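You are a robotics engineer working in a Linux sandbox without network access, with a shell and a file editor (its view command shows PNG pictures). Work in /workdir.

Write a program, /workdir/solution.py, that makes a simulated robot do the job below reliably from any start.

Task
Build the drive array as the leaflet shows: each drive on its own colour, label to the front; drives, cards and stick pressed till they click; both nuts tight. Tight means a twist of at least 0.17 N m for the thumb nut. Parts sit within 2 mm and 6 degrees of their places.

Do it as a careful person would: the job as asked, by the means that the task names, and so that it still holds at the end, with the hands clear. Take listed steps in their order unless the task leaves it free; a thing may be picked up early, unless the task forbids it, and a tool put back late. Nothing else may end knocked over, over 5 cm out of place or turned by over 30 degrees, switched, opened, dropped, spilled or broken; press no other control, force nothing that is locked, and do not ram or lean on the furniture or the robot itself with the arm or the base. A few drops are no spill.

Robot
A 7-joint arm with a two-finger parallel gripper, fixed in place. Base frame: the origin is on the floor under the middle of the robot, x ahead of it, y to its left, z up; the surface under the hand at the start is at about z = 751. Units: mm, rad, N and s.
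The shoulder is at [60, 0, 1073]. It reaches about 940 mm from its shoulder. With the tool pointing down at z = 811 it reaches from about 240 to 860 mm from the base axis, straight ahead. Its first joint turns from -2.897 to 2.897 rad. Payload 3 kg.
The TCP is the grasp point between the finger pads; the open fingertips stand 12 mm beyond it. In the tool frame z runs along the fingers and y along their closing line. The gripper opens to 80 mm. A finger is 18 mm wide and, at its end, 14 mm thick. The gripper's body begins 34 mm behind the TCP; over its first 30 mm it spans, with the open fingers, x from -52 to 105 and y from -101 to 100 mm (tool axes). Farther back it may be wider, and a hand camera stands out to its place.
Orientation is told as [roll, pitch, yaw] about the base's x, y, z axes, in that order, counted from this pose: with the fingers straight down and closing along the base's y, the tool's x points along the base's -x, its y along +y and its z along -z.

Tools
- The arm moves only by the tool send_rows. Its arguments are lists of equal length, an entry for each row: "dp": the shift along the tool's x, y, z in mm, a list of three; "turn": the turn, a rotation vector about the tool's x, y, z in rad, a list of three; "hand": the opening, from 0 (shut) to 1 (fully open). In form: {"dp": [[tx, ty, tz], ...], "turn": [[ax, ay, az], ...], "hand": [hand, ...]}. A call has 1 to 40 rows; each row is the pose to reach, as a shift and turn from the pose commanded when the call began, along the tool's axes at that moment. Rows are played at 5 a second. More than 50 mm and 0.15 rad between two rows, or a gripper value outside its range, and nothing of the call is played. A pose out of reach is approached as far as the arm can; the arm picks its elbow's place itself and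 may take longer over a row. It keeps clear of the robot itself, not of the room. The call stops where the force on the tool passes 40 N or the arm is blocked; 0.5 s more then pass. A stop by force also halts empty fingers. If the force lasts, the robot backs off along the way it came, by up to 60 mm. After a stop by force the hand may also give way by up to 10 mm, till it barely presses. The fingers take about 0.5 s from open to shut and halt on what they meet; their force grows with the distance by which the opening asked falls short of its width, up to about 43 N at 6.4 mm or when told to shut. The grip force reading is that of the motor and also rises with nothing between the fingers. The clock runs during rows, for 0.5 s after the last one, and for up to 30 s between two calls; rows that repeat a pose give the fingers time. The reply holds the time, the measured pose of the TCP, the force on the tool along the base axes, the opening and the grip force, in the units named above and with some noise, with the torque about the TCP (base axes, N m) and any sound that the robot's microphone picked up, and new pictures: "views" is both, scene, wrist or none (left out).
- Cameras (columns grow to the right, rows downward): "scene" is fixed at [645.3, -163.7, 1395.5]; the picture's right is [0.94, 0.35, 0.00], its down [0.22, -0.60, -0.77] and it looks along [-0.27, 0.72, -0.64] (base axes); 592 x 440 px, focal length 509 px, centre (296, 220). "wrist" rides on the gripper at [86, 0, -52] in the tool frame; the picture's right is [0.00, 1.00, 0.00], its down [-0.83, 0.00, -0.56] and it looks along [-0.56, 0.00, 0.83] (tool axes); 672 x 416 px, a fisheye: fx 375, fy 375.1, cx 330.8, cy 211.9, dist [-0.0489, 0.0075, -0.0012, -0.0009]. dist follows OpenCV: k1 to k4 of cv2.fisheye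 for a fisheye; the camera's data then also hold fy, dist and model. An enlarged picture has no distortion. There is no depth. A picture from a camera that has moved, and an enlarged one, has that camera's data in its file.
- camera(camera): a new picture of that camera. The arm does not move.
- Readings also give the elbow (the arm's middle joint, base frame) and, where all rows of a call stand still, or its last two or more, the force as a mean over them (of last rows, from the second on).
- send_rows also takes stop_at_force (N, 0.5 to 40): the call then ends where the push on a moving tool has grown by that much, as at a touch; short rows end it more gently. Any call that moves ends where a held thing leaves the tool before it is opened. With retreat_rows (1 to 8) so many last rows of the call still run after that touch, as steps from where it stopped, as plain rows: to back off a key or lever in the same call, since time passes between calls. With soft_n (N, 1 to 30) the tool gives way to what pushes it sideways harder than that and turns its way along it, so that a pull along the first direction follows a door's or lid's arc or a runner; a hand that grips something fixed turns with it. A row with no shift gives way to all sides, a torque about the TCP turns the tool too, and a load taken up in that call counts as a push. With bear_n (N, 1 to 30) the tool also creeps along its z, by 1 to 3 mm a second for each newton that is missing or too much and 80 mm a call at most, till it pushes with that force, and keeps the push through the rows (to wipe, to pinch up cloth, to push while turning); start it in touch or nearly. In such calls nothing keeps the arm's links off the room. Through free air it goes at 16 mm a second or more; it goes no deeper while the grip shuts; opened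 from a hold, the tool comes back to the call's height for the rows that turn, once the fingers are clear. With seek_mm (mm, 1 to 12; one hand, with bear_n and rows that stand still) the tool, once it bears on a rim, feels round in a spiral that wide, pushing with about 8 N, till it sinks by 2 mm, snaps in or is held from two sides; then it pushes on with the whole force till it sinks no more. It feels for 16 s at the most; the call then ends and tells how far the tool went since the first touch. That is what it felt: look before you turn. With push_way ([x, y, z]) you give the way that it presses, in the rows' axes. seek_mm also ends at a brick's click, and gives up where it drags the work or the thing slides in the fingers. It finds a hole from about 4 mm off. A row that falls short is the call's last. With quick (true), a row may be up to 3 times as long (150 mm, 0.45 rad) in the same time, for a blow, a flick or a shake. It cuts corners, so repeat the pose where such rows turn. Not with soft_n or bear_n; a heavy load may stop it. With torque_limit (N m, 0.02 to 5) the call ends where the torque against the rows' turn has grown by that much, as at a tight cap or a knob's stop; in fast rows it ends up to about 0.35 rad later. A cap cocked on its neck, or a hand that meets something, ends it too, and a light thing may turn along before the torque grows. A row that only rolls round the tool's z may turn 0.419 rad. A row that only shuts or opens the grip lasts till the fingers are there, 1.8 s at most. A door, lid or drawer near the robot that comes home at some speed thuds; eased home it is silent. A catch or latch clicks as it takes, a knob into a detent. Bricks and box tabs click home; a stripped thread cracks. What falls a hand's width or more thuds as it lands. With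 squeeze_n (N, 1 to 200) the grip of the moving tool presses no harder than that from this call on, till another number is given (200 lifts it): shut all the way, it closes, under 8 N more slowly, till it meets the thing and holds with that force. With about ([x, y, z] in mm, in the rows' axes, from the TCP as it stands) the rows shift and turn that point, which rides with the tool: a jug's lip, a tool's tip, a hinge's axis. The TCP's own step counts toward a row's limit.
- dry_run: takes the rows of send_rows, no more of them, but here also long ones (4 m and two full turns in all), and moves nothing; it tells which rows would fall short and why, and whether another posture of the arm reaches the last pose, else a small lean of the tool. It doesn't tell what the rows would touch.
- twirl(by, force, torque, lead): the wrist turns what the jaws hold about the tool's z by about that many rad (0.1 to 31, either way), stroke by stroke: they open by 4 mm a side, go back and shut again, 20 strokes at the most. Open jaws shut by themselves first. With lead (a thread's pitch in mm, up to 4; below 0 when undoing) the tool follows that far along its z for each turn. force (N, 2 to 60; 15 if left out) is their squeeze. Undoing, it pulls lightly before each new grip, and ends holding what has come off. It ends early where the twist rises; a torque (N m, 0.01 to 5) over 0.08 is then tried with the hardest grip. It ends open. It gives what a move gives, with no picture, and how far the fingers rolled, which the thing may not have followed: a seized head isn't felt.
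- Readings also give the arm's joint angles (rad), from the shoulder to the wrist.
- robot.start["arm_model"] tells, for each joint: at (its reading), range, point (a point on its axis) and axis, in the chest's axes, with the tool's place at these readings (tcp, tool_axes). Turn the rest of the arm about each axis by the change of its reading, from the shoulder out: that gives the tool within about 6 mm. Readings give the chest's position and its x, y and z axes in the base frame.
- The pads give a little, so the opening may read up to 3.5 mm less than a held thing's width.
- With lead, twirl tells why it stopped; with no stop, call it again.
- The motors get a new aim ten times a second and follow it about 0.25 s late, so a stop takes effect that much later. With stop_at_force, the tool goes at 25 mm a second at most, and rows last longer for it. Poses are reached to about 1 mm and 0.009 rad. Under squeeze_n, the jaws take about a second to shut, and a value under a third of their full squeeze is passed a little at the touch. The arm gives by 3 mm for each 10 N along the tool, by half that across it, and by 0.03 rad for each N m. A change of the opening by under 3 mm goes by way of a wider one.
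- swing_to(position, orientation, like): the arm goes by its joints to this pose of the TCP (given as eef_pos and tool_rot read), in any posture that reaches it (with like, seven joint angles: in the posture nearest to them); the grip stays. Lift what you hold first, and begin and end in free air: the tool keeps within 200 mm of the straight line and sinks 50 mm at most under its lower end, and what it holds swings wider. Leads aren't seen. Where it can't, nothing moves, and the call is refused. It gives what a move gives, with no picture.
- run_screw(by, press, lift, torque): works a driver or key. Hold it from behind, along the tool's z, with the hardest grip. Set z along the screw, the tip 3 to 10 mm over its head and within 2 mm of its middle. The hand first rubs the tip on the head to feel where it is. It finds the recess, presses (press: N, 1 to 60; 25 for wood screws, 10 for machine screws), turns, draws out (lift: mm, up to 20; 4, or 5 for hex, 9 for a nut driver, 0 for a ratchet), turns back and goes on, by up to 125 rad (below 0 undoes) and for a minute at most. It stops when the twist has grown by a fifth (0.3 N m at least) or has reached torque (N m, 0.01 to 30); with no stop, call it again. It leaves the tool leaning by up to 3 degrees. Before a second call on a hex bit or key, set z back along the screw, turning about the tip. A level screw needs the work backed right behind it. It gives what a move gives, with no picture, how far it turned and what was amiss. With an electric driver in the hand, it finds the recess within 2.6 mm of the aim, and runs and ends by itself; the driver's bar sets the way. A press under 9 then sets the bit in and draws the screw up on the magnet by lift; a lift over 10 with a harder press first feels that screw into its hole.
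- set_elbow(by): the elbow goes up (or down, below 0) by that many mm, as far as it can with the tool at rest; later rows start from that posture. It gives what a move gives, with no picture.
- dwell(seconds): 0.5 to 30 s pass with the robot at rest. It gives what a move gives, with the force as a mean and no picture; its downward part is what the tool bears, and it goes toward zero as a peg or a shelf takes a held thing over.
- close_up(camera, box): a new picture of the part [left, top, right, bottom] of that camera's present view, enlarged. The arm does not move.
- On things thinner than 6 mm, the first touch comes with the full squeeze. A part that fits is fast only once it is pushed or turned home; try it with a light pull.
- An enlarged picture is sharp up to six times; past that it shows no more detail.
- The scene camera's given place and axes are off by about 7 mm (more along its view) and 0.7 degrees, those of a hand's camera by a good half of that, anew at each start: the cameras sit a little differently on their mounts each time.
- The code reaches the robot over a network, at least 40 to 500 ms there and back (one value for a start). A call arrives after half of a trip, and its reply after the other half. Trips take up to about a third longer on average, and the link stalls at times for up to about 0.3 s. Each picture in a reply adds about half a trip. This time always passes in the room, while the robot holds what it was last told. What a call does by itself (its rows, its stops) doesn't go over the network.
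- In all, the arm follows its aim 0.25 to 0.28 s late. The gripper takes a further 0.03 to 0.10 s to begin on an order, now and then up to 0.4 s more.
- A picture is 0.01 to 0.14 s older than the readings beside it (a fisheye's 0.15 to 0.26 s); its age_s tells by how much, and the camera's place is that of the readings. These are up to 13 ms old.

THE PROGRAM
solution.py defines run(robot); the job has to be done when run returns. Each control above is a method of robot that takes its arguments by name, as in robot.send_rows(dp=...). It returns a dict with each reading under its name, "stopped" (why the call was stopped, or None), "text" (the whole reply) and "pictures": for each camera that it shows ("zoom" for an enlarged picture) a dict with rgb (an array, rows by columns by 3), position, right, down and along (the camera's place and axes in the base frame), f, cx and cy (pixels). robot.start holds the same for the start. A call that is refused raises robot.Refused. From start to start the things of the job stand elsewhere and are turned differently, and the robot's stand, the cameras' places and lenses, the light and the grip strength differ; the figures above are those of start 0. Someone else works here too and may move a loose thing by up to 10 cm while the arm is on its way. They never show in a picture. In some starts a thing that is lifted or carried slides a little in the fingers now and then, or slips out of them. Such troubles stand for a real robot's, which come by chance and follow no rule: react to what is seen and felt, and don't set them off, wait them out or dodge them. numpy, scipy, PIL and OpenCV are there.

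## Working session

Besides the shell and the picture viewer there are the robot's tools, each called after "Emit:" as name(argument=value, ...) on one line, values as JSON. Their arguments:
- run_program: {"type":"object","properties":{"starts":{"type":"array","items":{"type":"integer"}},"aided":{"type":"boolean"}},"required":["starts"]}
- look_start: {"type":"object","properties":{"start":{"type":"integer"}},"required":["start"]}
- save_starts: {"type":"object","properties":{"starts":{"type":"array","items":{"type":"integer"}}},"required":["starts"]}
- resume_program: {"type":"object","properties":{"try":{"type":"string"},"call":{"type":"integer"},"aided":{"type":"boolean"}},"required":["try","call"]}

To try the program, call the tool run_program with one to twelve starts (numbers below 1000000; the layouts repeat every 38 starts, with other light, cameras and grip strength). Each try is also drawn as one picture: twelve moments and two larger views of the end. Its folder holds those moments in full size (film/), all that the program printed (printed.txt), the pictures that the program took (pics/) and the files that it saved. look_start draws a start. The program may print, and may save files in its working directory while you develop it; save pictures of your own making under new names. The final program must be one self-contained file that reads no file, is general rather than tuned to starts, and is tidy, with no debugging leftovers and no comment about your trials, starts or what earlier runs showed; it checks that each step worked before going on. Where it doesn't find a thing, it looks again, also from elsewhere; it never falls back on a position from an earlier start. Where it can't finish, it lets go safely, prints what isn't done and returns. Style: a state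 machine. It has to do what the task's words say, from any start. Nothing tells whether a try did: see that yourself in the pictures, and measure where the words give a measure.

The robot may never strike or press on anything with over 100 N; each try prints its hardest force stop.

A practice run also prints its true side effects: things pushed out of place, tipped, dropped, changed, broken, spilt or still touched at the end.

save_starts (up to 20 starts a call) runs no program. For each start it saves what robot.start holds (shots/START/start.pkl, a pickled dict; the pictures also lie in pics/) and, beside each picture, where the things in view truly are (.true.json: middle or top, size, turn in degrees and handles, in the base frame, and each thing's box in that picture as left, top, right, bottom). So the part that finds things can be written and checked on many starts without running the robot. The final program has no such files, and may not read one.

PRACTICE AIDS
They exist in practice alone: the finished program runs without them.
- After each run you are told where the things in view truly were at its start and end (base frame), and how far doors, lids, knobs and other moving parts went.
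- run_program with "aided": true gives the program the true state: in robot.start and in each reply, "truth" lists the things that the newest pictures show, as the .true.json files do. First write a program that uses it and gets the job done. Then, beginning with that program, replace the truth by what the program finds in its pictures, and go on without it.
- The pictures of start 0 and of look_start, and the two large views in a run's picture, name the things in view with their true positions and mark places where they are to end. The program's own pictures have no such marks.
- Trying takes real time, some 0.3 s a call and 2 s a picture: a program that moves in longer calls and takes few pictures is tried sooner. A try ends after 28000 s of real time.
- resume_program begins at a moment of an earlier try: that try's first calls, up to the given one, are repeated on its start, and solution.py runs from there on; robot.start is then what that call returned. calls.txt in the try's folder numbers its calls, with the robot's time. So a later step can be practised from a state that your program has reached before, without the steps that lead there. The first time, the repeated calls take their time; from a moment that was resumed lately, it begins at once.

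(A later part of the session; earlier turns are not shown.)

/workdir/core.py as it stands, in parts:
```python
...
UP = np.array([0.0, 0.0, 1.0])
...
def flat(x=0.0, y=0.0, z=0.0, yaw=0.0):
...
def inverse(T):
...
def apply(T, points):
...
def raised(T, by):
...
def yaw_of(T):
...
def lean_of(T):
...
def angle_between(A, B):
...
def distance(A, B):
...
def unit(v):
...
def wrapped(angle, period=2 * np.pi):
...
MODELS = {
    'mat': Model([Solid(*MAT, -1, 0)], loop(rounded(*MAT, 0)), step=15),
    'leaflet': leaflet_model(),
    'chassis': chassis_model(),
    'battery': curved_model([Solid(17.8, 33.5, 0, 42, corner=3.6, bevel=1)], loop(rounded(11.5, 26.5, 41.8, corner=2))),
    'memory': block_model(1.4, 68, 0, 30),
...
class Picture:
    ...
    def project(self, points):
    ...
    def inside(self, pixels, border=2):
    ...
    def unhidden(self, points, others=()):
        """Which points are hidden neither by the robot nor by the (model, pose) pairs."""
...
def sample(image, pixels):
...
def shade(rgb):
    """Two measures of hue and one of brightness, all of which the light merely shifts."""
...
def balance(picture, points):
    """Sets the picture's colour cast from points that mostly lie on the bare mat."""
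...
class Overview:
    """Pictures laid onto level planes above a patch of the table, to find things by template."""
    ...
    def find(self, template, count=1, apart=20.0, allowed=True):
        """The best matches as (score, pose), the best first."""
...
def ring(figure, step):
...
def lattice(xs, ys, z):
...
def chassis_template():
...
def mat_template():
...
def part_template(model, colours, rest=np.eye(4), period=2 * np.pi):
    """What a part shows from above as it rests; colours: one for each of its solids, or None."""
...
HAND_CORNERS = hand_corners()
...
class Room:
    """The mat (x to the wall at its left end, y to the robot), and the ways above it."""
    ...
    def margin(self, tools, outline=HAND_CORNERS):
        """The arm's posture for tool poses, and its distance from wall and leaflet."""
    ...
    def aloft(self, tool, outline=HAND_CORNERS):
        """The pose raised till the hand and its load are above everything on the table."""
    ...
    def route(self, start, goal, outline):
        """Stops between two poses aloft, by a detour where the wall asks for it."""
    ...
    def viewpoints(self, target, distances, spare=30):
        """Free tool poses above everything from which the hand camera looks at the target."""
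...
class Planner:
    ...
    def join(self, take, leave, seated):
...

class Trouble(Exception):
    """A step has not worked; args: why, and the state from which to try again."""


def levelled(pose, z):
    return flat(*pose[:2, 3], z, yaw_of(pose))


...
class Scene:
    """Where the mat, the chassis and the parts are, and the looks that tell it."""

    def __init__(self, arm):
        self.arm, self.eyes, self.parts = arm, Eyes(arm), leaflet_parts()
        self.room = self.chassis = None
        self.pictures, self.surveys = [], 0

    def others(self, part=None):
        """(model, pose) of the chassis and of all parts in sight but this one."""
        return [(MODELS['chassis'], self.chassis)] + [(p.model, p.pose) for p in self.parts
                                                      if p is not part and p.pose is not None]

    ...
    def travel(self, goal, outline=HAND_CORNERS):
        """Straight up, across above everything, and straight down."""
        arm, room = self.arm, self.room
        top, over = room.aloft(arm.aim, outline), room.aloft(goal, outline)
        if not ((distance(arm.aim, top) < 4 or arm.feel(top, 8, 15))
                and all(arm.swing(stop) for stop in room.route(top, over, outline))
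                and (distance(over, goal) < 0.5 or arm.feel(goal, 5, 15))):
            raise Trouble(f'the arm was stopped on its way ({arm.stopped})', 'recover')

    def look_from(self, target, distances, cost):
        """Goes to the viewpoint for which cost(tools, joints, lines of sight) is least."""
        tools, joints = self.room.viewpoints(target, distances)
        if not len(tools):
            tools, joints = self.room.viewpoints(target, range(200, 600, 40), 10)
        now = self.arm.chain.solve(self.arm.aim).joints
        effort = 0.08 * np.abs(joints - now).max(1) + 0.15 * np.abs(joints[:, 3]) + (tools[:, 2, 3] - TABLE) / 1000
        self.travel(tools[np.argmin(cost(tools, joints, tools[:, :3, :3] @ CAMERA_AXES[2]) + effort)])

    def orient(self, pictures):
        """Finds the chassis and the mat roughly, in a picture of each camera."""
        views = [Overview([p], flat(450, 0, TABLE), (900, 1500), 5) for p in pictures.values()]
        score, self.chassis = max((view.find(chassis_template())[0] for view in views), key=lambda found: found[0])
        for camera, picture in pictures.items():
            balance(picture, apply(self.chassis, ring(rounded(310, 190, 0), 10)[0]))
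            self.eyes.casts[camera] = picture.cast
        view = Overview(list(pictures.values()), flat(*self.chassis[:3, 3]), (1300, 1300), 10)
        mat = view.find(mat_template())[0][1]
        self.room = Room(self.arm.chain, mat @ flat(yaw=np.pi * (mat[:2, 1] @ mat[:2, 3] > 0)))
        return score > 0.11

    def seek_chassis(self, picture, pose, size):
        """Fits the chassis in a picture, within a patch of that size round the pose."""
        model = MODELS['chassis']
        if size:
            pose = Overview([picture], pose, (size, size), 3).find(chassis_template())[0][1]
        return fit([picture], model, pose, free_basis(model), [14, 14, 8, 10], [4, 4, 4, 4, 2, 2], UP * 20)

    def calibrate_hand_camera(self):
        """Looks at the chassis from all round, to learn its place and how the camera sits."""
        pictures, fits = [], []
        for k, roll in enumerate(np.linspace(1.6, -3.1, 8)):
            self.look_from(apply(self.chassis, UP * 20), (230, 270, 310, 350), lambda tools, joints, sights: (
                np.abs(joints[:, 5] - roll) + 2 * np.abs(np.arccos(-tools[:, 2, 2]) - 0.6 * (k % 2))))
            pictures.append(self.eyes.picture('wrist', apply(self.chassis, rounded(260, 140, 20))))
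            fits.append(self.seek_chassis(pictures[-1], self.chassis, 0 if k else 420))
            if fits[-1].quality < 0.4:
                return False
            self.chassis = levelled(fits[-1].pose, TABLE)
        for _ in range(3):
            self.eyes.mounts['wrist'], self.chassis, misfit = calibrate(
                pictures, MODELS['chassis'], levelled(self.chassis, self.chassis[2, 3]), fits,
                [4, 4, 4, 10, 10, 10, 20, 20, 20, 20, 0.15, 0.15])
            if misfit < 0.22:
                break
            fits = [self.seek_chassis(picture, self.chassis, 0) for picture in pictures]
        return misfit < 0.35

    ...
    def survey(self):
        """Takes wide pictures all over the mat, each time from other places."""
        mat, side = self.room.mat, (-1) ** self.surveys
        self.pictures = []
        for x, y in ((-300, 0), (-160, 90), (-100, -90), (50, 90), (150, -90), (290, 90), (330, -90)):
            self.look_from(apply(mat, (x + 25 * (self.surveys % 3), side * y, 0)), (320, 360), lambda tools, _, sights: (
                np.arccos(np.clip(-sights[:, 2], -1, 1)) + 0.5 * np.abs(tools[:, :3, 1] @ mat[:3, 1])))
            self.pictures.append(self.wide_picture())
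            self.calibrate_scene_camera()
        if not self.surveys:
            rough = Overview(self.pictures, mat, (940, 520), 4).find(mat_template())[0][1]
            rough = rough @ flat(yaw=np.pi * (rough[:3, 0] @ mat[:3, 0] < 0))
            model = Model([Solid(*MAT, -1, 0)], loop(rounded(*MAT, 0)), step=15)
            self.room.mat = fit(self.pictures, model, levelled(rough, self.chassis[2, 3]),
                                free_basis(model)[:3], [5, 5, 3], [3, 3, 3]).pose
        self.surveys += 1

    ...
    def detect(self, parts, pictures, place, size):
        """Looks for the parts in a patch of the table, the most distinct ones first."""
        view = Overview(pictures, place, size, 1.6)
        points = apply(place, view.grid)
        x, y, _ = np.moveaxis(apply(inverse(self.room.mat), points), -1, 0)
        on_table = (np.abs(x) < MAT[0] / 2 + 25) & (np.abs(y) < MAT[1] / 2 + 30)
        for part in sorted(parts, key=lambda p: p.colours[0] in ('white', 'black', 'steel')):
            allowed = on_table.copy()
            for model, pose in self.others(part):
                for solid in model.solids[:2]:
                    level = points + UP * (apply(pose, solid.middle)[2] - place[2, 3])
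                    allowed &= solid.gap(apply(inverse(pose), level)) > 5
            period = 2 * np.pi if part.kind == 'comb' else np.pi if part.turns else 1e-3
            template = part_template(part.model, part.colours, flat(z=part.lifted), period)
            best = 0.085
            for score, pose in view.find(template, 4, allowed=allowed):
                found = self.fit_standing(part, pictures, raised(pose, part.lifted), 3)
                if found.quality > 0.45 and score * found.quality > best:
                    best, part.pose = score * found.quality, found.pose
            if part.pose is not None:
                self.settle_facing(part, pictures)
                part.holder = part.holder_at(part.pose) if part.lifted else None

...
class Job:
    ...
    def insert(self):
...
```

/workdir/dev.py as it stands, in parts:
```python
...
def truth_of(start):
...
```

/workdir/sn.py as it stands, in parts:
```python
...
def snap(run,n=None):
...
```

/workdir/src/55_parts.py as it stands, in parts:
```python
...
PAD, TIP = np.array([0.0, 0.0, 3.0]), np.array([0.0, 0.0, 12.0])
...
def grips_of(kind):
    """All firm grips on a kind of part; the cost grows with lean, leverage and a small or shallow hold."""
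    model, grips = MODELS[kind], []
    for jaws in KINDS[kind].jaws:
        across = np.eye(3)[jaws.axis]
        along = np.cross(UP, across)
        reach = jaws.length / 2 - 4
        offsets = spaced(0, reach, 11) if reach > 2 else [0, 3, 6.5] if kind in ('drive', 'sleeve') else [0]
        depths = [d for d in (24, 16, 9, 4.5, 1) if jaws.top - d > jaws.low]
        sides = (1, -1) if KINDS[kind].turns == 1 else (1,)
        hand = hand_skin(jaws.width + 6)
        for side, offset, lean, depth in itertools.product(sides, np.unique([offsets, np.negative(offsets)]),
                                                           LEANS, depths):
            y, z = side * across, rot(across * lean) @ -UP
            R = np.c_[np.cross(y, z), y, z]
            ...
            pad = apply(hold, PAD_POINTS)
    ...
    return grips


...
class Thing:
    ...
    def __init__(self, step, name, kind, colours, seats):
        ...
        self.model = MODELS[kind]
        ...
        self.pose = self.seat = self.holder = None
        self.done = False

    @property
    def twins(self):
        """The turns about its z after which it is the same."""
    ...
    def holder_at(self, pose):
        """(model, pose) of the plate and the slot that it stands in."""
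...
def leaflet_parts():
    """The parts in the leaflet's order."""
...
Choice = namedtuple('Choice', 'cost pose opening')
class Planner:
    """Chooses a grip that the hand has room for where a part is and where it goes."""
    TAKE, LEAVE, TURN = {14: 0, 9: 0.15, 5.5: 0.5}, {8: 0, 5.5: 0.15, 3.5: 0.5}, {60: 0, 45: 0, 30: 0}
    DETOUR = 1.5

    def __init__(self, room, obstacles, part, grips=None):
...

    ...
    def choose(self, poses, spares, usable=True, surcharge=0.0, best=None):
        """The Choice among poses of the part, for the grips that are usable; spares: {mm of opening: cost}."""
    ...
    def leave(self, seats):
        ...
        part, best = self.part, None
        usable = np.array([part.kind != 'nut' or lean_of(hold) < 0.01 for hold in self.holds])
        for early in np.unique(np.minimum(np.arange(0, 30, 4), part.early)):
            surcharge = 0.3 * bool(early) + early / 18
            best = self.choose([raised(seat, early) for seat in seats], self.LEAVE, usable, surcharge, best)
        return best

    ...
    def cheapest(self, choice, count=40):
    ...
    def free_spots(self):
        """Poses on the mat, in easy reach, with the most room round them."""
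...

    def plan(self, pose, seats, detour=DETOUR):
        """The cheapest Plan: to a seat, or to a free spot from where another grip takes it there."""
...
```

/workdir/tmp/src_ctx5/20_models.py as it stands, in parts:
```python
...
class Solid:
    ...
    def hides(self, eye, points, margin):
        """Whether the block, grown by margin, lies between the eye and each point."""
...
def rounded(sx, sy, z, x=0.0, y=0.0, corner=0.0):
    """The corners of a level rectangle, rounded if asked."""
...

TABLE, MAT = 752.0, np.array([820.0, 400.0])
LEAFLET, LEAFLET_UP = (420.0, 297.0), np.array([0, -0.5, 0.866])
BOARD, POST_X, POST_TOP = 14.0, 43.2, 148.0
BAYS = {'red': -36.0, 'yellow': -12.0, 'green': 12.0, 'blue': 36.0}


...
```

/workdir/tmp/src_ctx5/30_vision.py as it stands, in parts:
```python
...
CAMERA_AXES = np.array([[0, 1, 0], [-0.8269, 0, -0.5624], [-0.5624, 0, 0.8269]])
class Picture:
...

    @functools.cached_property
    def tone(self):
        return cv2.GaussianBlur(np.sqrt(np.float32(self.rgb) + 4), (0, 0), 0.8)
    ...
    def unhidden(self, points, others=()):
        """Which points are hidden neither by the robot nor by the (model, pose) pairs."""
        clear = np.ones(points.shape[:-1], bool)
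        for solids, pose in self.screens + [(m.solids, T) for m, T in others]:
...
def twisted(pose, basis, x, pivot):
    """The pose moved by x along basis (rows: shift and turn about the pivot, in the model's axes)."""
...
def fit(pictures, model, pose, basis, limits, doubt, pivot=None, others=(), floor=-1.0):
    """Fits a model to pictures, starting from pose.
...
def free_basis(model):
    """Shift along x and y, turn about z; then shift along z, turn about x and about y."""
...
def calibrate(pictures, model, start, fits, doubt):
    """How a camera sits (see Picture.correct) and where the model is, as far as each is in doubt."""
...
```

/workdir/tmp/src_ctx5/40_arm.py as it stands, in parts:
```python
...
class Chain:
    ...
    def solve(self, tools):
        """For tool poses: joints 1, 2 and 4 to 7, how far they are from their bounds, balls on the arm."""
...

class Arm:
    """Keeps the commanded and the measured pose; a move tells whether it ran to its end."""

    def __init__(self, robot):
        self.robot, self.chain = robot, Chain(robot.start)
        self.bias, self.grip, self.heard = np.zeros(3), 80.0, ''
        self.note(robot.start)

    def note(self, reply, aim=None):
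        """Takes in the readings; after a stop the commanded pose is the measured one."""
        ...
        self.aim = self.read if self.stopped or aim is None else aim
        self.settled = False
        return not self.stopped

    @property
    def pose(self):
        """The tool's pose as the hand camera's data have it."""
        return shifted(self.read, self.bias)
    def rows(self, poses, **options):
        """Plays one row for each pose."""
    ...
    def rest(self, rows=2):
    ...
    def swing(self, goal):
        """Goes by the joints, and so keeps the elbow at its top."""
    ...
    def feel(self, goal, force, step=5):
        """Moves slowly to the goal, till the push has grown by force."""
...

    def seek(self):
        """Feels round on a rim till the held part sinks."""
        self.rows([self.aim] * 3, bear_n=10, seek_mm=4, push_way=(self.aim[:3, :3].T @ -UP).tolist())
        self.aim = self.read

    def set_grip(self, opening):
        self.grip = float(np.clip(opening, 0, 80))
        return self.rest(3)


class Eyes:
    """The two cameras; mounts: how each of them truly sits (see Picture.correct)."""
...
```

View /workdir/tmp/v.png

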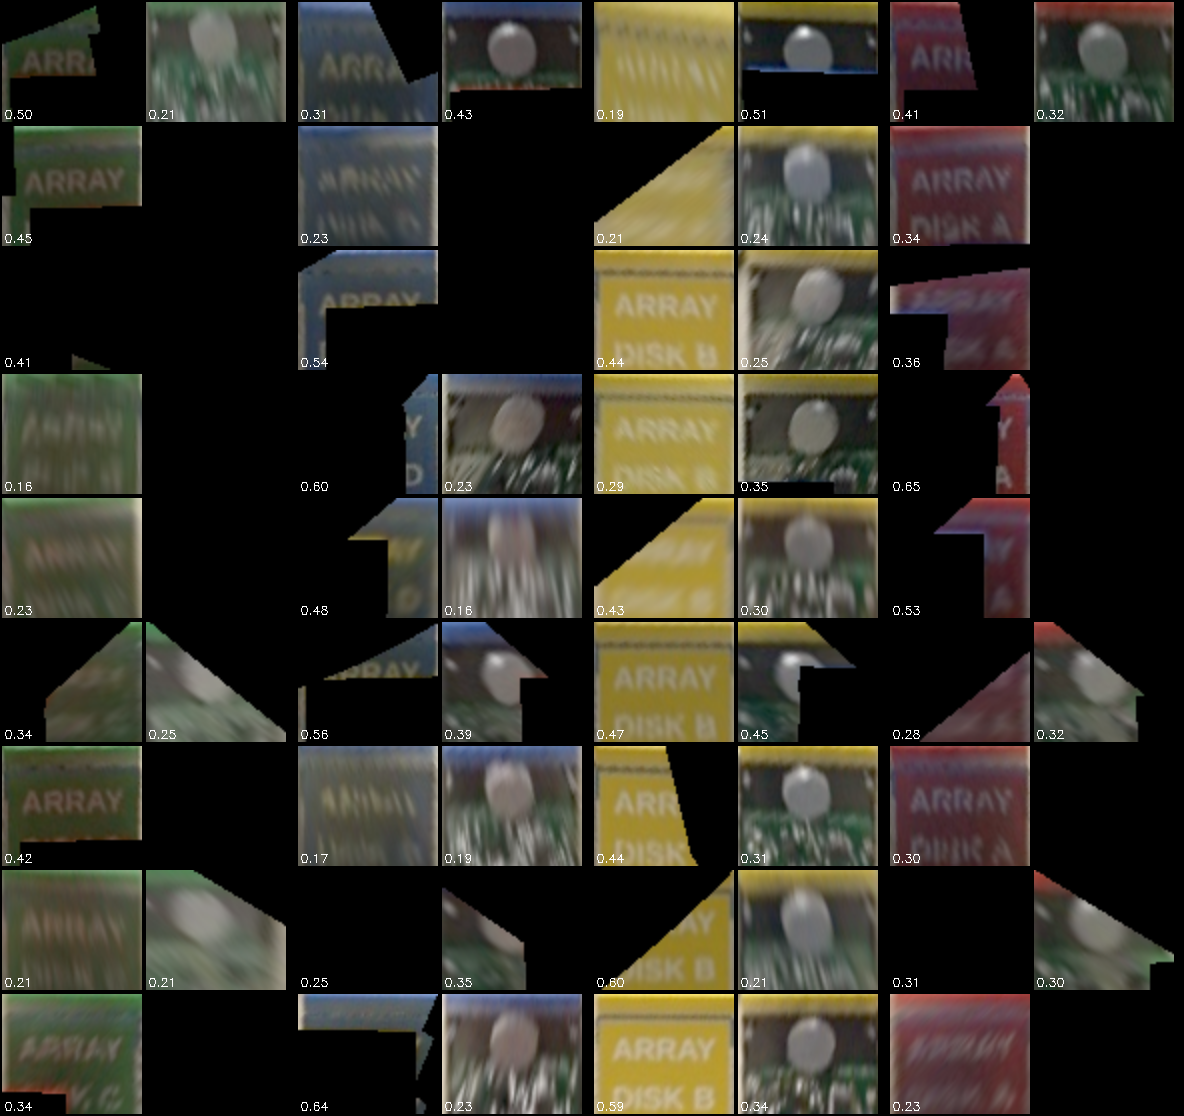

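```bash
cd /workdir && cat > tmp/face.py <<'E'
from core import *
def face_points(kind):
    if kind == 'card':
        return np.array([(0.9, y, z) for y in range(-12, 13, 3) for z in range(27, 43, 3)]), np.array([1.0, 0, 0])
    return np.array([(x, -4.7, z) for x in (-24, -21, -18, -5, 0, 5, 18, 21, 24) for z in range(80, 93, 3)]), np.array([0, -1.0, 0])
def votes(kind, pose, pictures, others):
    points, normal = face_points(kind); out=[]
    for sign, at in ((1, pose), (-1, pose @ flat(yaw=np.pi))):
        world = apply(at, points)
        for picture in pictures:
            pixels = picture.project(world)
            seen = picture.inside(pixels) & picture.unhidden(world, others)
            slant = unit(picture.eye - world.mean(0)) @ at[:3, :3] @ normal
            if slant<0.2 or seen.mean()<0.5: continue
            shades = shade(sample(picture.rgb, pixels)) - picture.cast
            if kind=='card': v=np.median(shades[seen, 0])
            else:
                hub=np.abs(points[:,0])<10
                if seen[hub].mean()<.5: continue
                v=np.median(shades[seen&hub,2])-np.median(shades[seen&~hub,2])
            out.append((sign,round(slant,2),round(float(v),2)))
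    return out
E
cat > t23.py <<'E'
from sn import *
from dev import truth_of
sys.path.insert(0,'tmp'); from face import *
R={}
for run in ['024_start9']+['027_start%d'%s for s in (5,16,19,21,24,28,34,35)]:
    d=snap(run); s=int(run.split('start')[1]); T=truth_of(s); parts=d['parts']
    others=[(MODELS[p['kind']],p['pose']) for p in parts]
    for p in parts:
        if p['kind'] not in('drive','card'): continue
        t=[t for t in T if (p['colours'][1]+' array' if p['kind']=='drive' else 'controller') in t['name']][0]
        pose=p['pose']
        if abs(wrapped(yaw_of(pose)-np.radians(t['yaw'])))>1.5: pose=pose@flat(yaw=np.pi)
        oth=[(m,P) for (m,P),q in zip(others,parts) if q is not p]
        for sg,sl,v in votes(p['kind'],pose,d['pics']+[d['scenepic']],oth): R.setdefault((p['name'],sg),[]).append('%d:%.1f/%.2f'%(s,sl,v))
for k,v in R.items(): print(k,' '.join(v))
E
python3 t23.py
```

```text
('red controller card', 1) 9:0.5/0.98 5:0.2/0.87 16:0.3/1.00 16:0.3/1.02 19:0.2/0.78 19:0.3/0.79 28:0.3/0.98 28:0.4/1.02 34:0.3/0.92 35:0.4/0.91
('red controller card', -1) 9:0.4/0.04 9:0.7/0.08 5:0.4/0.04 5:0.2/0.05 16:0.5/0.04 16:0.6/0.05 16:0.8/0.06 19:0.3/0.04 19:0.4/0.03 19:0.7/0.06 19:0.8/0.04 21:0.4/0.04 21:0.6/0.03 21:0.8/0.07 21:0.3/0.06 24:0.5/0.04 24:0.6/0.06 28:0.4/0.04 34:0.3/0.04 34:0.5/0.05 34:0.7/0.04 35:0.5/0.04 35:0.7/0.05
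('green drive', 1) 9:0.5/0.02 9:0.4/-0.11 5:0.4/0.14 5:0.3/-0.15 21:0.2/-0.03 21:0.4/-0.05 24:0.4/-0.13 28:0.3/0.04 28:0.4/-0.03 28:0.2/-0.00 34:0.2/-0.11 35:0.3/-0.15
('green drive', -1) 9:0.2/0.72 9:0.2/0.66 34:0.2/0.57
('blue drive', 1) 9:0.3/0.01 9:0.3/0.08 5:0.3/0.04 5:0.2/-0.12 5:0.3/-0.03 16:0.3/0.05 16:0.5/-0.04 21:0.4/-0.13 24:0.6/0.11 24:0.4/-0.01
('blue drive', -1) 9:0.3/0.99 9:0.4/0.93 19:0.2/0.95 24:0.4/1.07 28:0.2/0.94 35:0.2/0.63
('yellow drive', 1) 9:0.3/0.01 5:0.2/0.14 5:0.2/-0.00 16:0.2/0.05 16:0.4/0.13 19:0.3/0.11 19:0.6/0.02 21:0.4/0.10 21:0.4/-0.04 24:0.3/0.01 24:0.5/0.03 24:0.3/0.06 28:0.4/0.02 35:0.6/0.05 35:0.5/0.11 35:0.5/0.08
('yellow drive', -1) 9:0.4/1.09 9:0.5/1.11 9:0.2/0.73 5:0.2/0.56 5:0.2/0.95 16:0.2/0.56 16:0.2/0.85 16:0.2/1.01 19:0.3/1.05 21:0.3/0.79 24:0.4/1.12 24:0.2/0.77 28:0.3/0.97 28:0.3/0.95 34:0.2/0.86 35:0.3/0.94
('red drive', 1) 9:0.3/0.08 9:0.4/-0.11 9:0.4/-0.01 5:0.3/-0.01 5:0.3/-0.03 5:0.3/-0.08 16:0.3/0.03 21:0.4/-0.15 24:0.4/-0.14 28:0.3/-0.09 28:0.2/0.22 35:0.2/-0.05
('red drive', -1) 9:0.3/1.03 9:0.3/0.90 24:0.3/0.99 34:0.3/1.04
```

```bash
cd /workdir; grep -h "left the tool" runs/027*/log.txt | grep -o " o [0-9.-]* " | sort | uniq -c; python3 chk.py 027 locate | sed -E 's/ z[-0-9.]+//g; s/ (xy|r)[0-9]+//g; s/[0-9]+:q//g' | awk '{n=0; for(i=2;i<=NF;i++) a[++n]=$i; asort(a); printf "%s n%d:",$1,n; for(i=1;i<=6;i++) printf " %s",a[i]; printf " med %s\n", a[int(n/2)]; delete a}' 2>/dev/null || python3 chk.py 027 locate | python3 -c "
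import sys,re
for l in sys.stdin:
    q=sorted(map(int,re.findall(r':q(\d+)',l))); print(l.split()[0],len(q),q[:7],q[len(q)//2])"; grep -h "twirl" runs/024_start9/log.txt | cut -c1-420; grep -h "bear_n" runs/02[47]*/log.txt | cut -c1-330 | head -8
```

```text
      4  o 0.0 
battery n27: 71 79 81 81 82 83 med 89
memory n22: 87 93 94 94 95 95 med 96
card n24: 76 85 85 89 93 95 med 99
filter n24: 55 80 85 87 88 90 med 96
stick n24: 73 73 75 75 77 80 med 87
fan n24: 72 81 89 90 92 93 med 97
comb n60: 82 83 83 85 86 88 med 97
sleeve n48: 56 72 73 80 81 81 med 91
drive n96: 71 71 74 75 76 76 med 95
plate n24: 73 83 85 86 88 90 med 94
nut n60: 76 79 80 82 83 83 med 93
    #612 twirl 0 {'by': 12.57, 'force': 25, 'torque': 0.25, 'lead': 1.0} t1208 F [-0.13, 0.04, -0.11] Q [0.0, -0.01, -0.02] o 37.0 rel [-0.7  0.2  3.9] r[-0.6 -0.  -0.5] fingers rolled: 12.566 | strokes: 6
    #615 twirl 0 {'by': 12.57, 'force': 25, 'torque': 0.25, 'lead': 1.0} t1257 F [-0.28, 0.07, -0.02] Q [-0.01, 0.0, -0.02] o 36.0 rel [-0.8  0.1  2.5] r[-1.  -0.  -0.9] fingers rolled: 12.566 | strokes: 6
    #618 twirl 0 {'by': 12.57, 'force': 25, 'torque': 0.25, 'lead': 1.0} t1307 F [-0.33, -0.18, 0.23] Q [0.02, -0.03, -0.02] o 36.0 rel [-0.6 -0.5  0. ] r[-1.4  0.7 -1.6] fingers rolled: 12.566 | strokes: 6
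    #621 twirl 0 {'by': 12.57, 'force': 25, 'torque': 0.25, 'lead': 1.0} t1320 F [0.0, -0.08, 0.13] Q [0.01, -0.02, 0.0] o 36.0 rel [-0.7 -0.4  0. ] r[ -1.6   0.4 -26.1] fingers rolled: 0.209 | strokes: 2 | stopped: the twist at the wrist rose to the torque asked for
    #653 twirl 0 {'by': 12.57, 'force': 25, 'torque': 0.25, 'lead': 1.0} t1396 F [-0.07, -0.1, 0.04] Q [-0.01, -0.03, 0.02] o 0.0 rel [-1.   2.2  9.3] r[   0.1    0.  -100.2] fingers rolled: 4.887 | strokes: 2 | stopped: the grip shut on nothing
    #147 send_ 3 {'bear_n': 10, 'seek_mm': 4, 'push_way': [-0.0, -0.0, 1.0]} t311 F [-1.62, -0.4, 6.96] Q [0.05, -0.05, 0.01] o 59.1 rel [-0.1 -0.3  0.1] r[-0.2  0.2 -0.3] the tool went since the first touch: [-1.1, -0.1, -9.9] | stopped in row 3: it sank and bears again, or is held from two sides; the commanded pose is now the 
    #570 send_ 3 {'bear_n': 10, 'seek_mm': 4, 'push_way': [0.01, -0.0, 1.0]} t1147 F [-1.4, -1.43, 6.01] Q [-0.01, 0.0, -0.03] o 22.6 rel [-0.2  0.8  6.2] r[-0.3 -0.  -0.2] the tool went since the first touch: [-0.4, -0.4, -5.8] | stopped in row 3: it sank and bears again, or is held from two sides; the commanded pose is now the
    #699 send_ 3 {'bear_n': 10, 'seek_mm': 4, 'push_way': [-0.0, 0.0, 1.0]} t1467 F [-1.34, 0.11, 5.32] Q [0.05, -0.06, 0.04] o 22.7 rel [-0.2  0.1  5.3] r[ 0.1 -0.2  0.1] the tool went since the first touch: [-0.1, 1.4, -7.4] | stops so far: 1, the hardest at 42 N | stopped in row 3: it sank and bears again, or is held from two
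    #165 send_ 3 {'bear_n': 10, 'seek_mm': 4, 'push_way': [0.12, 0.0, 0.99]} t333 F [-0.3, 1.35, 6.81] Q [0.08, 0.01, -0.03] o 0.5 rel [ 1.   2.3 12.7] r[-2.1  0.2  0.3] the tool went since the first touch: [2.0, -4.8, -6.5] | stopped in row 3: it sank and bears again, or is held from two sides; the commanded pose is now the mea
    #363 send_ 3 {'bear_n': 10, 'seek_mm': 4, 'push_way': [-0.24, -0.0, 0.97]} t682 F [-0.14, -0.1, 7.38] Q [-0.05, -0.06, 0.03] o 59.4 rel [ 0.6 -0.1  9. ] r[ 0.3 -0.1 -1. ] the tool went since the first touch: [-0.8, 0.2, 0.0]
    #713 send_ 3 {'bear_n': 10, 'seek_mm': 4, 'push_way': [0.0, 0.0, 1.0]} t1332 F [-0.11, -0.53, 7.07] Q [-0.05, 0.0, -0.01] o 23.1 rel [ 3.3 -0.4  5.1] r[ 0.   0.1 -0.3] the tool went since the first touch: [-3.1, -3.3, -7.4] | stopped in row 3: it sank and bears again, or is held from two sides; the commanded pose is now the 
    #535 send_ 3 {'bear_n': 10, 'seek_mm': 4, 'push_way': [-0.0, 0.0, 1.0]} t1029 F [-0.34, -0.97, 0.65] Q [-0.02, -0.04, -0.07] o 69.5 rel [ 0.1 -0.4  0. ] r[ 0.1  0.1 -0.1] the tool went since the first touch: [-0.4, -0.4, -0.8] | heard: snap | stopped in row 3: it sank and bears again, or is held from two sides; the commanded
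    #713 send_ 3 {'bear_n': 10, 'seek_mm': 4, 'push_way': [0.0, -0.0, 1.0]} t1391 F [-0.63, 0.02, 6.96] Q [0.01, -0.04, 0.02] o 22.8 rel [-2.7  0.2  5.4] r[-0.   0.1 -0. ] the tool went since the first touch: [3.4, -0.4, -7.7] | stopped in row 3: it sank and bears again, or is held from two sides; the commanded pose is now the m
```

```bash
cd /workdir && python3 - <<'E'
s=open('src/20_models.py').read()
s=s.replace('''TABLE, MAT = 752.0''','''class Group:
    """Several (model, pose) pairs, seen as one model."""
    step = 5.0

    def __init__(self, members):
        self.members = members
        self.corners = np.vstack([apply(pose, model.corners) for model, pose in members])
        self.middle = self.corners.mean(0)
        self.radius = np.linalg.norm(self.corners - self.middle, axis=1).max()

    def seen_edges(self, eye):
        seen = []
        for model, pose in self.members:
            points, spans = model.seen_edges(apply(inverse(pose), eye))
            points = apply(pose, points)
            hidden = hidden_by([(m.solids, T) for m, T in self.members if T is not pose], eye, points)
            seen.append((points[~hidden], spans[~hidden] @ pose[:3, :3].T))
        return tuple(np.vstack(v) for v in zip(*seen))


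def hidden_by(screens, eye, points):
    """Which points the (solids, pose) pairs hide from the eye."""
    hidden = np.zeros(points.shape[:-1], bool)
    for solids, pose in screens:
        back = inverse(pose)
        origin, local = apply(back, eye), apply(back, points)
        for solid in solids:
            hidden |= solid.hides(origin, local, 0.6)
    return hidden


TABLE, MAT = 752.0''')
open('src/20_models.py','w').write(s)
s=open('src/30_vision.py').read()
a=s.index("        clear = np.ones(points.shape[:-1], bool)"); b=s.index("    @functools.cached_property\n    def past_robot")
s=s[:a]+"        return ~hidden_by(self.screens + [(m.solids, T) for m, T in others], self.eye, points)\n\n    def shows(self, points, others=()):\n        return self.inside(self.project(points)) & self.unhidden(points, others)\n\n"+s[b:]
open('src/30_vision.py','w').write(s)

s=open('src/40_arm.py').read()
s=s.replace('''class Arm:
    """Keeps the commanded and the measured pose; a move tells whether it ran to its end."""
''','''class Trouble(Exception):
    """A step has not worked; args: why, and the state from which to try again."""


class Arm:
    """Keeps the commanded and the measured pose; a move tells whether it ran to its end."""
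''')
s=s.replace('''        self.bias, self.grip, self.heard = np.zeros(3), 80.0, ''
''','''        self.bias, self.grip, self.heard = np.zeros(3), 80.0, ''
        self.least_opening = None
''')
s=s.replace('''        self.settled = False
        return not self.stopped
''','''        self.settled = False
        if self.least_opening and (self.opening < self.least_opening or 'left the tool' in str(self.stopped)):
            self.least_opening = None
            raise Trouble('it has left the fingers', 'lost')
        return not self.stopped
''')
s=s.replace('''    def seek(self):
        """Feels round on a rim till the held part sinks."""
        self.rows([self.aim] * 3, bear_n=10, seek_mm=4, push_way=(self.aim[:3, :3].T @ -UP).tolist())
        self.aim = self.read

    def set_grip(self, opening):
        self.grip = float(np.clip(opening, 0, 80))
        return self.rest(3)
''','''    def seek(self, force, width):
        """Feels round on a rim till what the hand holds or bears on sinks."""
        self.rows([self.aim] * 3, bear_n=force, seek_mm=width, push_way=(self.aim[:3, :3].T @ -UP).tolist())
        self.aim = self.read

    def set_grip(self, opening):
        self.grip, self.least_opening = float(np.clip(opening, 0, 80)), None
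        return self.rest(3)

    def twirl(self, by, torque):
        """Screws on what is between the fingers; tells why it stopped, if it did."""
        self.note(self.robot.twirl(by=by, force=25, torque=torque, lead=np.sign(by) * NUT_PITCH))
        self.grip = min(self.opening, 80.0)
        return self.stopped or ''
''')
open('src/40_arm.py','w').write(s)
s=open('src/20_models.py').read()
s=s.replace("BOARD, POST_X, POST_TOP = 14.0, 43.2, 148.0\n","BOARD, POST_X, POST_TOP = 14.0, 43.2, 148.0\nNUT_PITCH, THREAD = 1.0, 5.8\n")
open('src/20_models.py','w').write(s)

s=open('src/55_parts.py').read()
s=s.replace("for d in (24, 16, 9, 4.5, 1)","for d in (24, 16, 8, 4.5, 1)")
s=s.replace('''        usable = np.array([part.kind != 'nut' or lean_of(hold) < 0.01 for hold in self.holds])
''','').replace("self.LEAVE, usable, surcharge, best)","self.LEAVE, True, surcharge, best)")
s=s.replace("        self.done = False\n","        self.done, self.facing = False, 0.0\n")
a=s.index("    def plan(self, pose, seats")
s=s[:a]+'''    def stands(self):
        """The ways to stand the part on a free spot, each with its twins."""
        part = self.part
        yaws = np.arange(0, 2 * np.pi / part.turns, np.pi / 6) if part.turns else [0]
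        return [spot @ flat(yaw=yaw) @ part.twins for spot in self.free_spots() for yaw in yaws if part.stands]

    def plan(self, pose, seats):
        """The cheapest Plan: to a seat, or to a free spot from where another grip takes it there."""
        part = self.part
        take, leave = self.take(pose), self.leave(seats)
        best = self.join(take, leave, True)
        if part.turns == 1 and angle_between(best.start, pose) > 0.1:
            best = best._replace(cost=np.inf)
        detour = 1.5 + 2 * bool(part.holder) + 2 * part.parked
        if best.cost > (self.costs + take.cost).min() + (self.costs + leave.cost).min() + self.costs.min() + detour:
            first, second = self.cheapest(take), self.cheapest(leave)
            for poses in self.stands():
                there = self.join(take, self.choose(poses, self.TAKE, first), False)
                if there.cost < best.cost:
                    cost = there.cost + self.join(self.choose(poses, self.TAKE, second), leave, True).cost + detour
                    if cost < best.cost:
                        best = there._replace(cost=cost)
        return best

    def onward(self, seats):
        """The Plan for the part as it is held: to one of the seats if that can be, else to a free spot."""
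        held = Choice(np.zeros(1), np.eye(4)[None], np.full(1, 80.0))
        plans = [self.join(held, self.leave(seats), True)] if len(seats) else []
        if not plans or np.isinf(plans[0].cost):
            plans += [self.join(held, self.choose(poses, self.TAKE), False) for poses in self.stands()]
        return min(plans, key=lambda plan: plan.cost, default=None)
'''
s=s.replace("    DETOUR = 1.5\n","")
s=s.replace("        self.done, self.facing = False, 0.0\n","        self.stands = kind not in ('card', 'memory')\n        self.done, self.parked, self.facing = False, 0, 0.0\n")
open('src/55_parts.py','w').write(s)
E
cat > src/60_sight.py <<'E'

# ----------------------------------------------------------------------------- what is where

def levelled(pose, z):
    return flat(*pose[:2, 3], z, yaw_of(pose))


def padded(model, pose, margin):
    corners = apply(pose, model.corners)
    return corners + margin * unit(corners - corners.mean(0))


def gap_between(model, A, B):
    """How far the corners of a model move, at most, from one pose to the other."""
    return np.linalg.norm(apply(A, model.corners) - apply(B, model.corners), axis=1).max()


# The face that tells how a part is turned: its normal, and points on it.
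FACES = {
    'card': (np.array([1.0, 0, 0]), np.array([(0.9, y, z) for y in range(-12, 13, 3) for z in range(27, 43, 3)])),
    'drive': (np.array([0, -1.0, 0]),
              np.array([(x, -4.7, z) for x in (-24, -21, -18, -5, 0, 5, 18, 21, 24) for z in range(80, 93, 3)])),
}


def face_vote(kind, shades, seen):
    """From 1 if the points show a card's plain red side or a drive's label, to -1 for heat sink or hub."""
    if kind == 'card':
        return np.clip((np.median(shades[seen, 0]) - 0.42) / 0.3, -1, 1)
    hub = np.abs(FACES[kind][1][:, 0]) < 10
    if min(seen[hub].mean(), seen[~hub].mean()) < 0.4:
        return 0.0
    return np.clip((0.38 - np.median(shades[seen & hub, 2]) + np.median(shades[seen & ~hub, 2])) / 0.3, -1, 1)


class Scene:
    """Where the mat, the chassis and the parts are, and the looks that tell it."""

    def __init__(self, arm):
        self.arm, self.eyes, self.parts = arm, Eyes(arm), leaflet_parts()
        self.room = self.chassis = None
        self.pictures, self.surveys = [], 0

    def others(self, part=None):
        """(model, pose) of the chassis and of all parts in sight but this one."""
        return [(MODELS['chassis'], self.chassis)] + [(p.model, p.pose) for p in self.parts
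                                                      if p is not part and p.pose is not None]

    def obstacles(self, part=None):
        return self.others(part) + [p.holder for p in self.parts if p.holder]

    def free_seats(self, part):
        taken = [p.seat for p in self.parts if p.done and p.kind == part.kind]
        return [self.chassis @ seat @ twin for seat in part.seats
                if all(distance(seat, T) > 5 for T in taken) for twin in part.twins]

    def planner(self, part, grips=None):
        return Planner(self.room, self.obstacles(part), part, grips)

    # ------------------------------------------------------------------------- getting about

    def rise(self, outline=HAND_CORNERS):
        """Straight up, till the hand and its load are above everything."""
        top = self.room.aloft(self.arm.aim, outline)
        if distance(self.arm.aim, top) > 4 and not self.arm.feel(top, 8, 15):
            raise Trouble(f'the hand was stopped as it rose ({self.arm.stopped})', 'recover')

    def travel(self, goal, outline=HAND_CORNERS):
        """Straight up, across above everything, and straight down."""
        arm, room = self.arm, self.room
        self.rise(outline)
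        over = room.aloft(goal, outline)
        if not (all(arm.swing(stop) for stop in room.route(arm.aim, over, outline))
                and (distance(over, goal) < 0.5 or arm.feel(goal, 5, 15))):
            raise Trouble(f'the arm was stopped on its way ({arm.stopped})', 'recover')

    def look_from(self, target, distances, cost):
        """Goes to the viewpoint for which cost(tools, joints, lines of sight) is least."""
        tools, joints = self.room.viewpoints(target, distances)
        if not len(tools):
            tools, joints = self.room.viewpoints(target, range(200, 600, 40), 10)
        if not len(tools):
            raise Trouble('the hand camera cannot be brought over it', 'search')
        now = self.arm.chain.solve(self.arm.aim).joints
        effort = 0.08 * np.abs(joints - now).max(1) + 0.15 * np.abs(joints[:, 3]) + (tools[:, 2, 3] - TABLE) / 1000
        self.travel(tools[np.argmin(cost(tools, joints, tools[:, :3, :3] @ CAMERA_AXES[2]) + effort)])

    def wide_picture(self):
        picture = self.eyes.picture('wrist')
        balance(picture, apply(self.room.mat, lattice(range(-380, 381, 20), range(-170, 171, 20), 0)))
        self.eyes.casts['wrist'] = picture.cast
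        return picture

    def close_picture(self, part, pose, margin=8, camera='wrist'):
        return self.eyes.picture(camera, padded(part.model, pose, margin))

    def side_look(self, part, probes, normal, slant, tool):
        """A close picture that shows the probes, at that slant to a plane and on the way to a tool pose."""
        others, joints_next = self.others(part), self.arm.chain.solve(tool).joints

        def cost(tools, joints, sights):
            cost = 3 * np.abs(np.abs(sights @ normal) - slant) + 0.15 * np.abs(joints - joints_next).max(1)
            best = np.argsort(cost)[:25]
            cost += 2
            cost[best] -= [2 * self.eyes.lens('wrist', T).shows(probes, others).mean() for T in tools[best]]
            return cost

        self.look_from(probes.mean(0), (190, 230, 270, 310), cost)
        return self.close_picture(part, part.pose, 15)

    # ------------------------------------------------------------------------- chassis, mat and cameras

    def orient(self, pictures):
        """Finds the chassis and the mat roughly, in a picture of each camera."""
        views = [Overview([p], flat(450, 0, TABLE), (900, 1500), 5) for p in pictures.values()]
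        score, self.chassis = max((view.find(chassis_template())[0] for view in views), key=lambda found: found[0])
        for camera, picture in pictures.items():
            balance(picture, apply(self.chassis, ring(rounded(310, 190, 0), 10)[0]))
            self.eyes.casts[camera] = picture.cast
        view = Overview(list(pictures.values()), flat(*self.chassis[:3, 3]), (1300, 1300), 10)
        mat = view.find(mat_template())[0][1]
        self.room = Room(self.arm.chain, mat @ flat(yaw=np.pi * (mat[:2, 1] @ mat[:2, 3] > 0)))
        return score > 0.11

    def seek_chassis(self, picture, pose, size):
        """Fits the chassis in a picture, within a patch of that size round the pose."""
        model = MODELS['chassis']
        if size:
            pose = Overview([picture], pose, (size, size), 3).find(chassis_template())[0][1]
        return fit([picture], model, pose, free_basis(model), [14, 14, 8, 10], [4, 4, 4, 4, 2, 2], UP * 20)

    def calibrate_hand_camera(self):
        """Looks at the chassis from all round, to learn its place and how the camera sits."""
        pictures, fits = [], []
        for k, roll in enumerate(np.linspace(1.6, -3.1, 8)):
            self.look_from(apply(self.chassis, UP * 20), (230, 270, 310, 350), lambda tools, joints, sights: (
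                np.abs(joints[:, 5] - roll) + 2 * np.abs(np.arccos(-tools[:, 2, 2]) - 0.6 * (k % 2))))
            pictures.append(self.eyes.picture('wrist', apply(self.chassis, rounded(260, 140, 20))))
            fits.append(self.seek_chassis(pictures[-1], self.chassis, 0 if k else 420))
            if fits[-1].quality < 0.4:
                return False
            self.chassis = levelled(fits[-1].pose, TABLE)
        for _ in range(3):
            self.eyes.mounts['wrist'], self.chassis, misfit = calibrate(
                pictures, MODELS['chassis'], levelled(self.chassis, self.chassis[2, 3]), fits,
                [4, 4, 4, 10, 10, 10, 20, 20, 20, 20, 0.15, 0.15])
            if misfit < 0.22:
                break
            fits = [self.seek_chassis(picture, self.chassis, 0) for picture in pictures]
        return misfit < 0.35

    def calibrate_scene_camera(self):
        """Learns how the scene camera sits: roughly from the chassis, then from all that has been found."""
        doubt, model = [6, 6, 6, 10, 10, 10] + [0.02] * 6, MODELS['chassis']
        self.eyes.mounts['scene'] = np.zeros(6)
        pictures = [self.eyes.picture('scene', padded(model, self.chassis, 10))]
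        found = self.seek_chassis(pictures[0], self.chassis, 360)
        if found.quality < 0.4:
            return False
        mount = calibrate(pictures, model, self.chassis, [found], doubt)[0]
        self.eyes.mounts['scene'] = mount
        fits = [fit(pictures, model, self.chassis, free_basis(model), [], [1] * 6)]
        for kinds in (('drive',), ('card', 'filter', 'stick', 'memory')):
            members = [(p.model, p.pose) for p in self.parts if p.kind in kinds and p.pose is not None]
            if members:
                group = Group(members)
                pictures.append(self.eyes.picture('scene', padded(group, np.eye(4), 10)))
                fits.append(fit(pictures[-1:], group, np.eye(4), free_basis(group)[:2], [7, 7], [3, 3],
                                floor=self.room.table + 18))
        for edges in fits[0].edges:
            edges.points = apply(self.chassis, edges.points)
        self.eyes.mounts['scene'] = calibrate(pictures, Group(self.others()), np.eye(4), fits, doubt)[0]
        return True

    def refit_chassis(self, pictures, about, load=(), reach=3):
        """Corrects the chassis' place, most exactly about a point on it; tells whether it was seen."""
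        model = MODELS['chassis']
        found = fit(pictures, model, self.chassis, free_basis(model)[:3], [reach, reach, reach / 1.5], [1, 1, 0.5],
                    about, self.others()[1:] + list(load))
        if found.quality > 0.6:
            self.move_chassis(found.pose)
        return found.quality > 0.6

    def move_chassis(self, pose):
        self.chassis = pose
        for part in self.parts:
            if part.done:
                part.pose = pose @ part.seat

    def measure_room(self):
        """Fits the mat and the leaflet to the wide pictures."""
        room, model = self.room, MODELS['mat']
        rough = Overview(self.pictures, room.mat, (940, 520), 4).find(mat_template())[0][1]
        rough = rough @ flat(yaw=np.pi * (rough[:3, 0] @ room.mat[:3, 0] < 0))
        mat = fit(self.pictures, model, levelled(rough, self.chassis[2, 3]), free_basis(model)[:3], [5, 5, 3], [3, 3, 3]).pose
        self.room, model = Room(room.chain, mat), MODELS['leaflet']
        found = fit(self.pictures + [self.eyes.picture('scene')], model, mat @ flat(-60, -260), free_basis(model)[:3],
                    [60, 30, 30], [30, 20, 20], np.zeros(3))
        if found.quality > 0.35:
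            self.room.leaflet = found.pose

    # ------------------------------------------------------------------------- the parts

    def sweep(self):
        """Takes wide pictures all over the mat, each time from other places."""
        mat, side = self.room.mat, (-1) ** self.surveys
        self.pictures = []
        for x, y in ((-300, 0), (-160, 90), (-100, -90), (50, 90), (150, -90), (290, 90), (330, -90)):
            self.look_from(apply(mat, (x + 25 * (self.surveys % 3), side * y, 0)), (320, 360), lambda tools, _, sights: (
                np.arccos(np.clip(-sights[:, 2], -1, 1)) + 0.5 * np.abs(tools[:, :3, 1] @ mat[:3, 1])))
            self.pictures.append(self.wide_picture())
        self.surveys += 1

    def take_stock(self):
        """Brings the places of the chassis and of all loose parts up to date with the wide pictures."""
        if self.surveys > 1 and not self.refit_chassis(self.pictures, np.zeros(3), reach=8):
            before = self.chassis
            self.move_chassis(Overview(self.pictures, before, (520, 520), 3).find(chassis_template())[0][1])
            if not self.refit_chassis(self.pictures, np.zeros(3), reach=6):
                self.move_chassis(before)
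        for part in self.parts:
            if not part.done and part.pose is not None and self.fit_loose(part, self.pictures, part.pose, 2).quality < 0.45:
                part.pose = None
        self.detect([p for p in self.parts if p.pose is None], self.pictures, self.room.mat, MAT + 120)

    def fit_loose(self, part, pictures, pose, reach):
        """Fits a part that stands on the table or in its holder, or else leans in some way."""
        basis, others = free_basis(part.model), self.others(part)
        height = pose[2, 3] - self.room.table
        lean, floor = (1.5, 11) if height > 3 else (0.4, 1)
        limits = [reach, reach, min(reach, 3)] if part.turns else [reach, reach]
        found = fit(pictures, part.model, pose, basis, limits, [2, 2, 2, 0.3, lean, lean], others=others, floor=floor)
        if 0.25 < found.quality < 0.7:
            tipped = fit(pictures, part.model, found.pose, basis[[4, 5, 3, 0, 1, 2]], [5, 5, 2], [2, 2, 1, 1, 1, 1],
                         UP * part.model.height, others, floor)
            if tipped.quality > found.quality + 0.15:
                return tipped
        return found

    def detect(self, parts, pictures, place, size):
        """Looks for the parts in a patch of the table, the most distinct ones first."""
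        view = Overview(pictures, place, size, 1.6)
        points = apply(place, view.grid)
        x, y, _ = np.moveaxis(apply(inverse(self.room.mat), points), -1, 0)
        on_table = (np.abs(x) < MAT[0] / 2 + 25) & (np.abs(y) < MAT[1] / 2 + 30)
        for part in sorted(parts, key=lambda p: p.colours[0] in ('white', 'black', 'steel')):
            allowed = on_table.copy()
            for model, pose in self.others(part):
                for solid in model.solids[:2]:
                    level = points + UP * (apply(pose, solid.middle)[2] - place[2, 3])
                    allowed &= solid.gap(apply(inverse(pose), level)) > 5
            period = 2 * np.pi if part.kind == 'comb' else np.pi if part.turns else 1e-3
            best, height = 0.085, part.lifted * (not part.parked)
            for score, pose in view.find(part_template(part.model, part.colours, flat(z=height), period), 4, allowed=allowed):
                found = self.fit_loose(part, pictures, raised(pose, height), 3)
                if found.quality > 0.45 and score * found.quality > best:
                    best, part.pose = score * found.quality, found.pose
            if part.pose is not None:
                part.facing = 0.0
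                self.settle_facing(part, pictures)
                if height:
                    part.holder = part.holder_at(part.pose)

    def settle_facing(self, part, pictures):
        """Adds up what tells how a card or drive is turned, and turns its pose round if need be."""
        if part.kind not in FACES:
            return
        (normal, points), others = FACES[part.kind], self.others(part)
        for (sign, pose), picture in itertools.product(((1, part.pose), (-1, part.pose @ flat(yaw=np.pi))), pictures):
            world = apply(pose, points)
            seen = picture.shows(world, others)
            slant = unit(picture.eye - world.mean(0)) @ pose[:3, :3] @ normal
            if slant > 0.2 and seen.mean() > 0.4:
                shades = shade(sample(picture.rgb, picture.project(world))) - picture.cast
                part.facing += sign * min(slant / 0.35, 1) * face_vote(part.kind, shades, seen)
        if part.facing < 0:
            part.pose, part.facing = part.pose @ flat(yaw=np.pi), -part.facing

    def look_at_face(self, part, slant):
        normal, points = FACES[part.kind]
        probes = np.vstack([apply(part.pose @ flat(yaw=yaw), points[::4]) for yaw in (0, np.pi)])
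        self.settle_facing(part, [self.side_look(part, probes, part.pose[:3, :3] @ normal, slant, self.arm.aim)])

    def showing_pose(self, part, held, tool, outline):
        """The tool pose, raised and turned so that the scene camera sees the held part from its side."""
        pivot, best, best_score = apply(tool @ held, part.model.middle), self.room.aloft(tool, outline), -np.inf
        for angle in np.radians(range(-90, 91, 15)):
            turned = self.room.aloft(flat(*pivot, angle) @ flat(*-pivot) @ tool, outline)
            posture, gap = self.room.margin(turned, outline)
            if posture.slack > 0 and gap > (20 if angle else 0):
                lens, pose = self.eyes.lens('scene', turned), turned @ held
                points = apply(pose, part.model.seen_edges(apply(inverse(pose), lens.eye))[0])
                slant = abs(unit(lens.eye - turned[:3, 3]) @ turned[:3, 1])
                score = lens.shows(points).mean() * (0.25 + min(slant, 0.5)) - 0.06 * abs(angle) - 0.04 * bool(angle)
                if score > best_score:
                    best, best_score = turned, score
        return best

    def fit_held(self, part, held):
        """Fits of the part in the fingers, where it was taken and where it may have slid to; and the tool's pose."""
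        model, pose = part.model, self.arm.pose @ held
        corners = np.vstack([padded(model, raised(pose, -slide), 8) for slide in (0, 20)])
        pictures = [self.eyes.picture(camera, corners) for camera in ('wrist', 'scene')]
        tool, pad = pictures[0].carrier, apply(inverse(held), PAD)
        across, none = held[1, :3], np.zeros(3)
        down = unit(np.cross(across, np.cross(across, pose[2, :3])))
        along, turn = np.cross(across, down), 1 / np.linalg.norm(model.corners - pad, axis=1).max()
        basis = np.array([np.r_[down, none], np.r_[along, none], np.r_[none, across * turn],
                          np.r_[across, none], np.r_[none, along * turn], np.r_[none, down * turn]])
        starts = [(slide, 0, pivot / turn) for slide in range(0, 29, 7) for pivot in (0, 0.14, -0.14)]
        starts += [(0, shift, 0) for shift in (8, -8, 16, -16)]
        return [fit(pictures, model, twisted(tool @ held, basis[:3], np.array(start), pad), basis,
                    [4, 4, 4] if any(start) else [1.5, 1.5, 1.5], [1, 1, 1, 0.4, 0.3, 0.3], pad, self.others(part))
                for start in starts], tool

    def fit_seated(self, part, seat, heights):
        """Fits of a part over its seat, one near each of the heights."""
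        corners = np.vstack([padded(part.model, raised(seat, h), 8) for h in heights])
        pictures = [self.eyes.picture(camera, corners) for camera in ('wrist', 'scene')]
        basis = free_basis(part.model)[[3, 0, 1, 2, 4, 5]]
        return [fit(pictures, part.model, raised(seat, h), basis, [1.5], [1, 0.5, 0.5, 0.5, 0.7, 0.7],
                    others=self.others(part), floor=min(part.entry, 12) * (part.kind != 'nut')) for h in heights]
E
```

```text
(no output)
```

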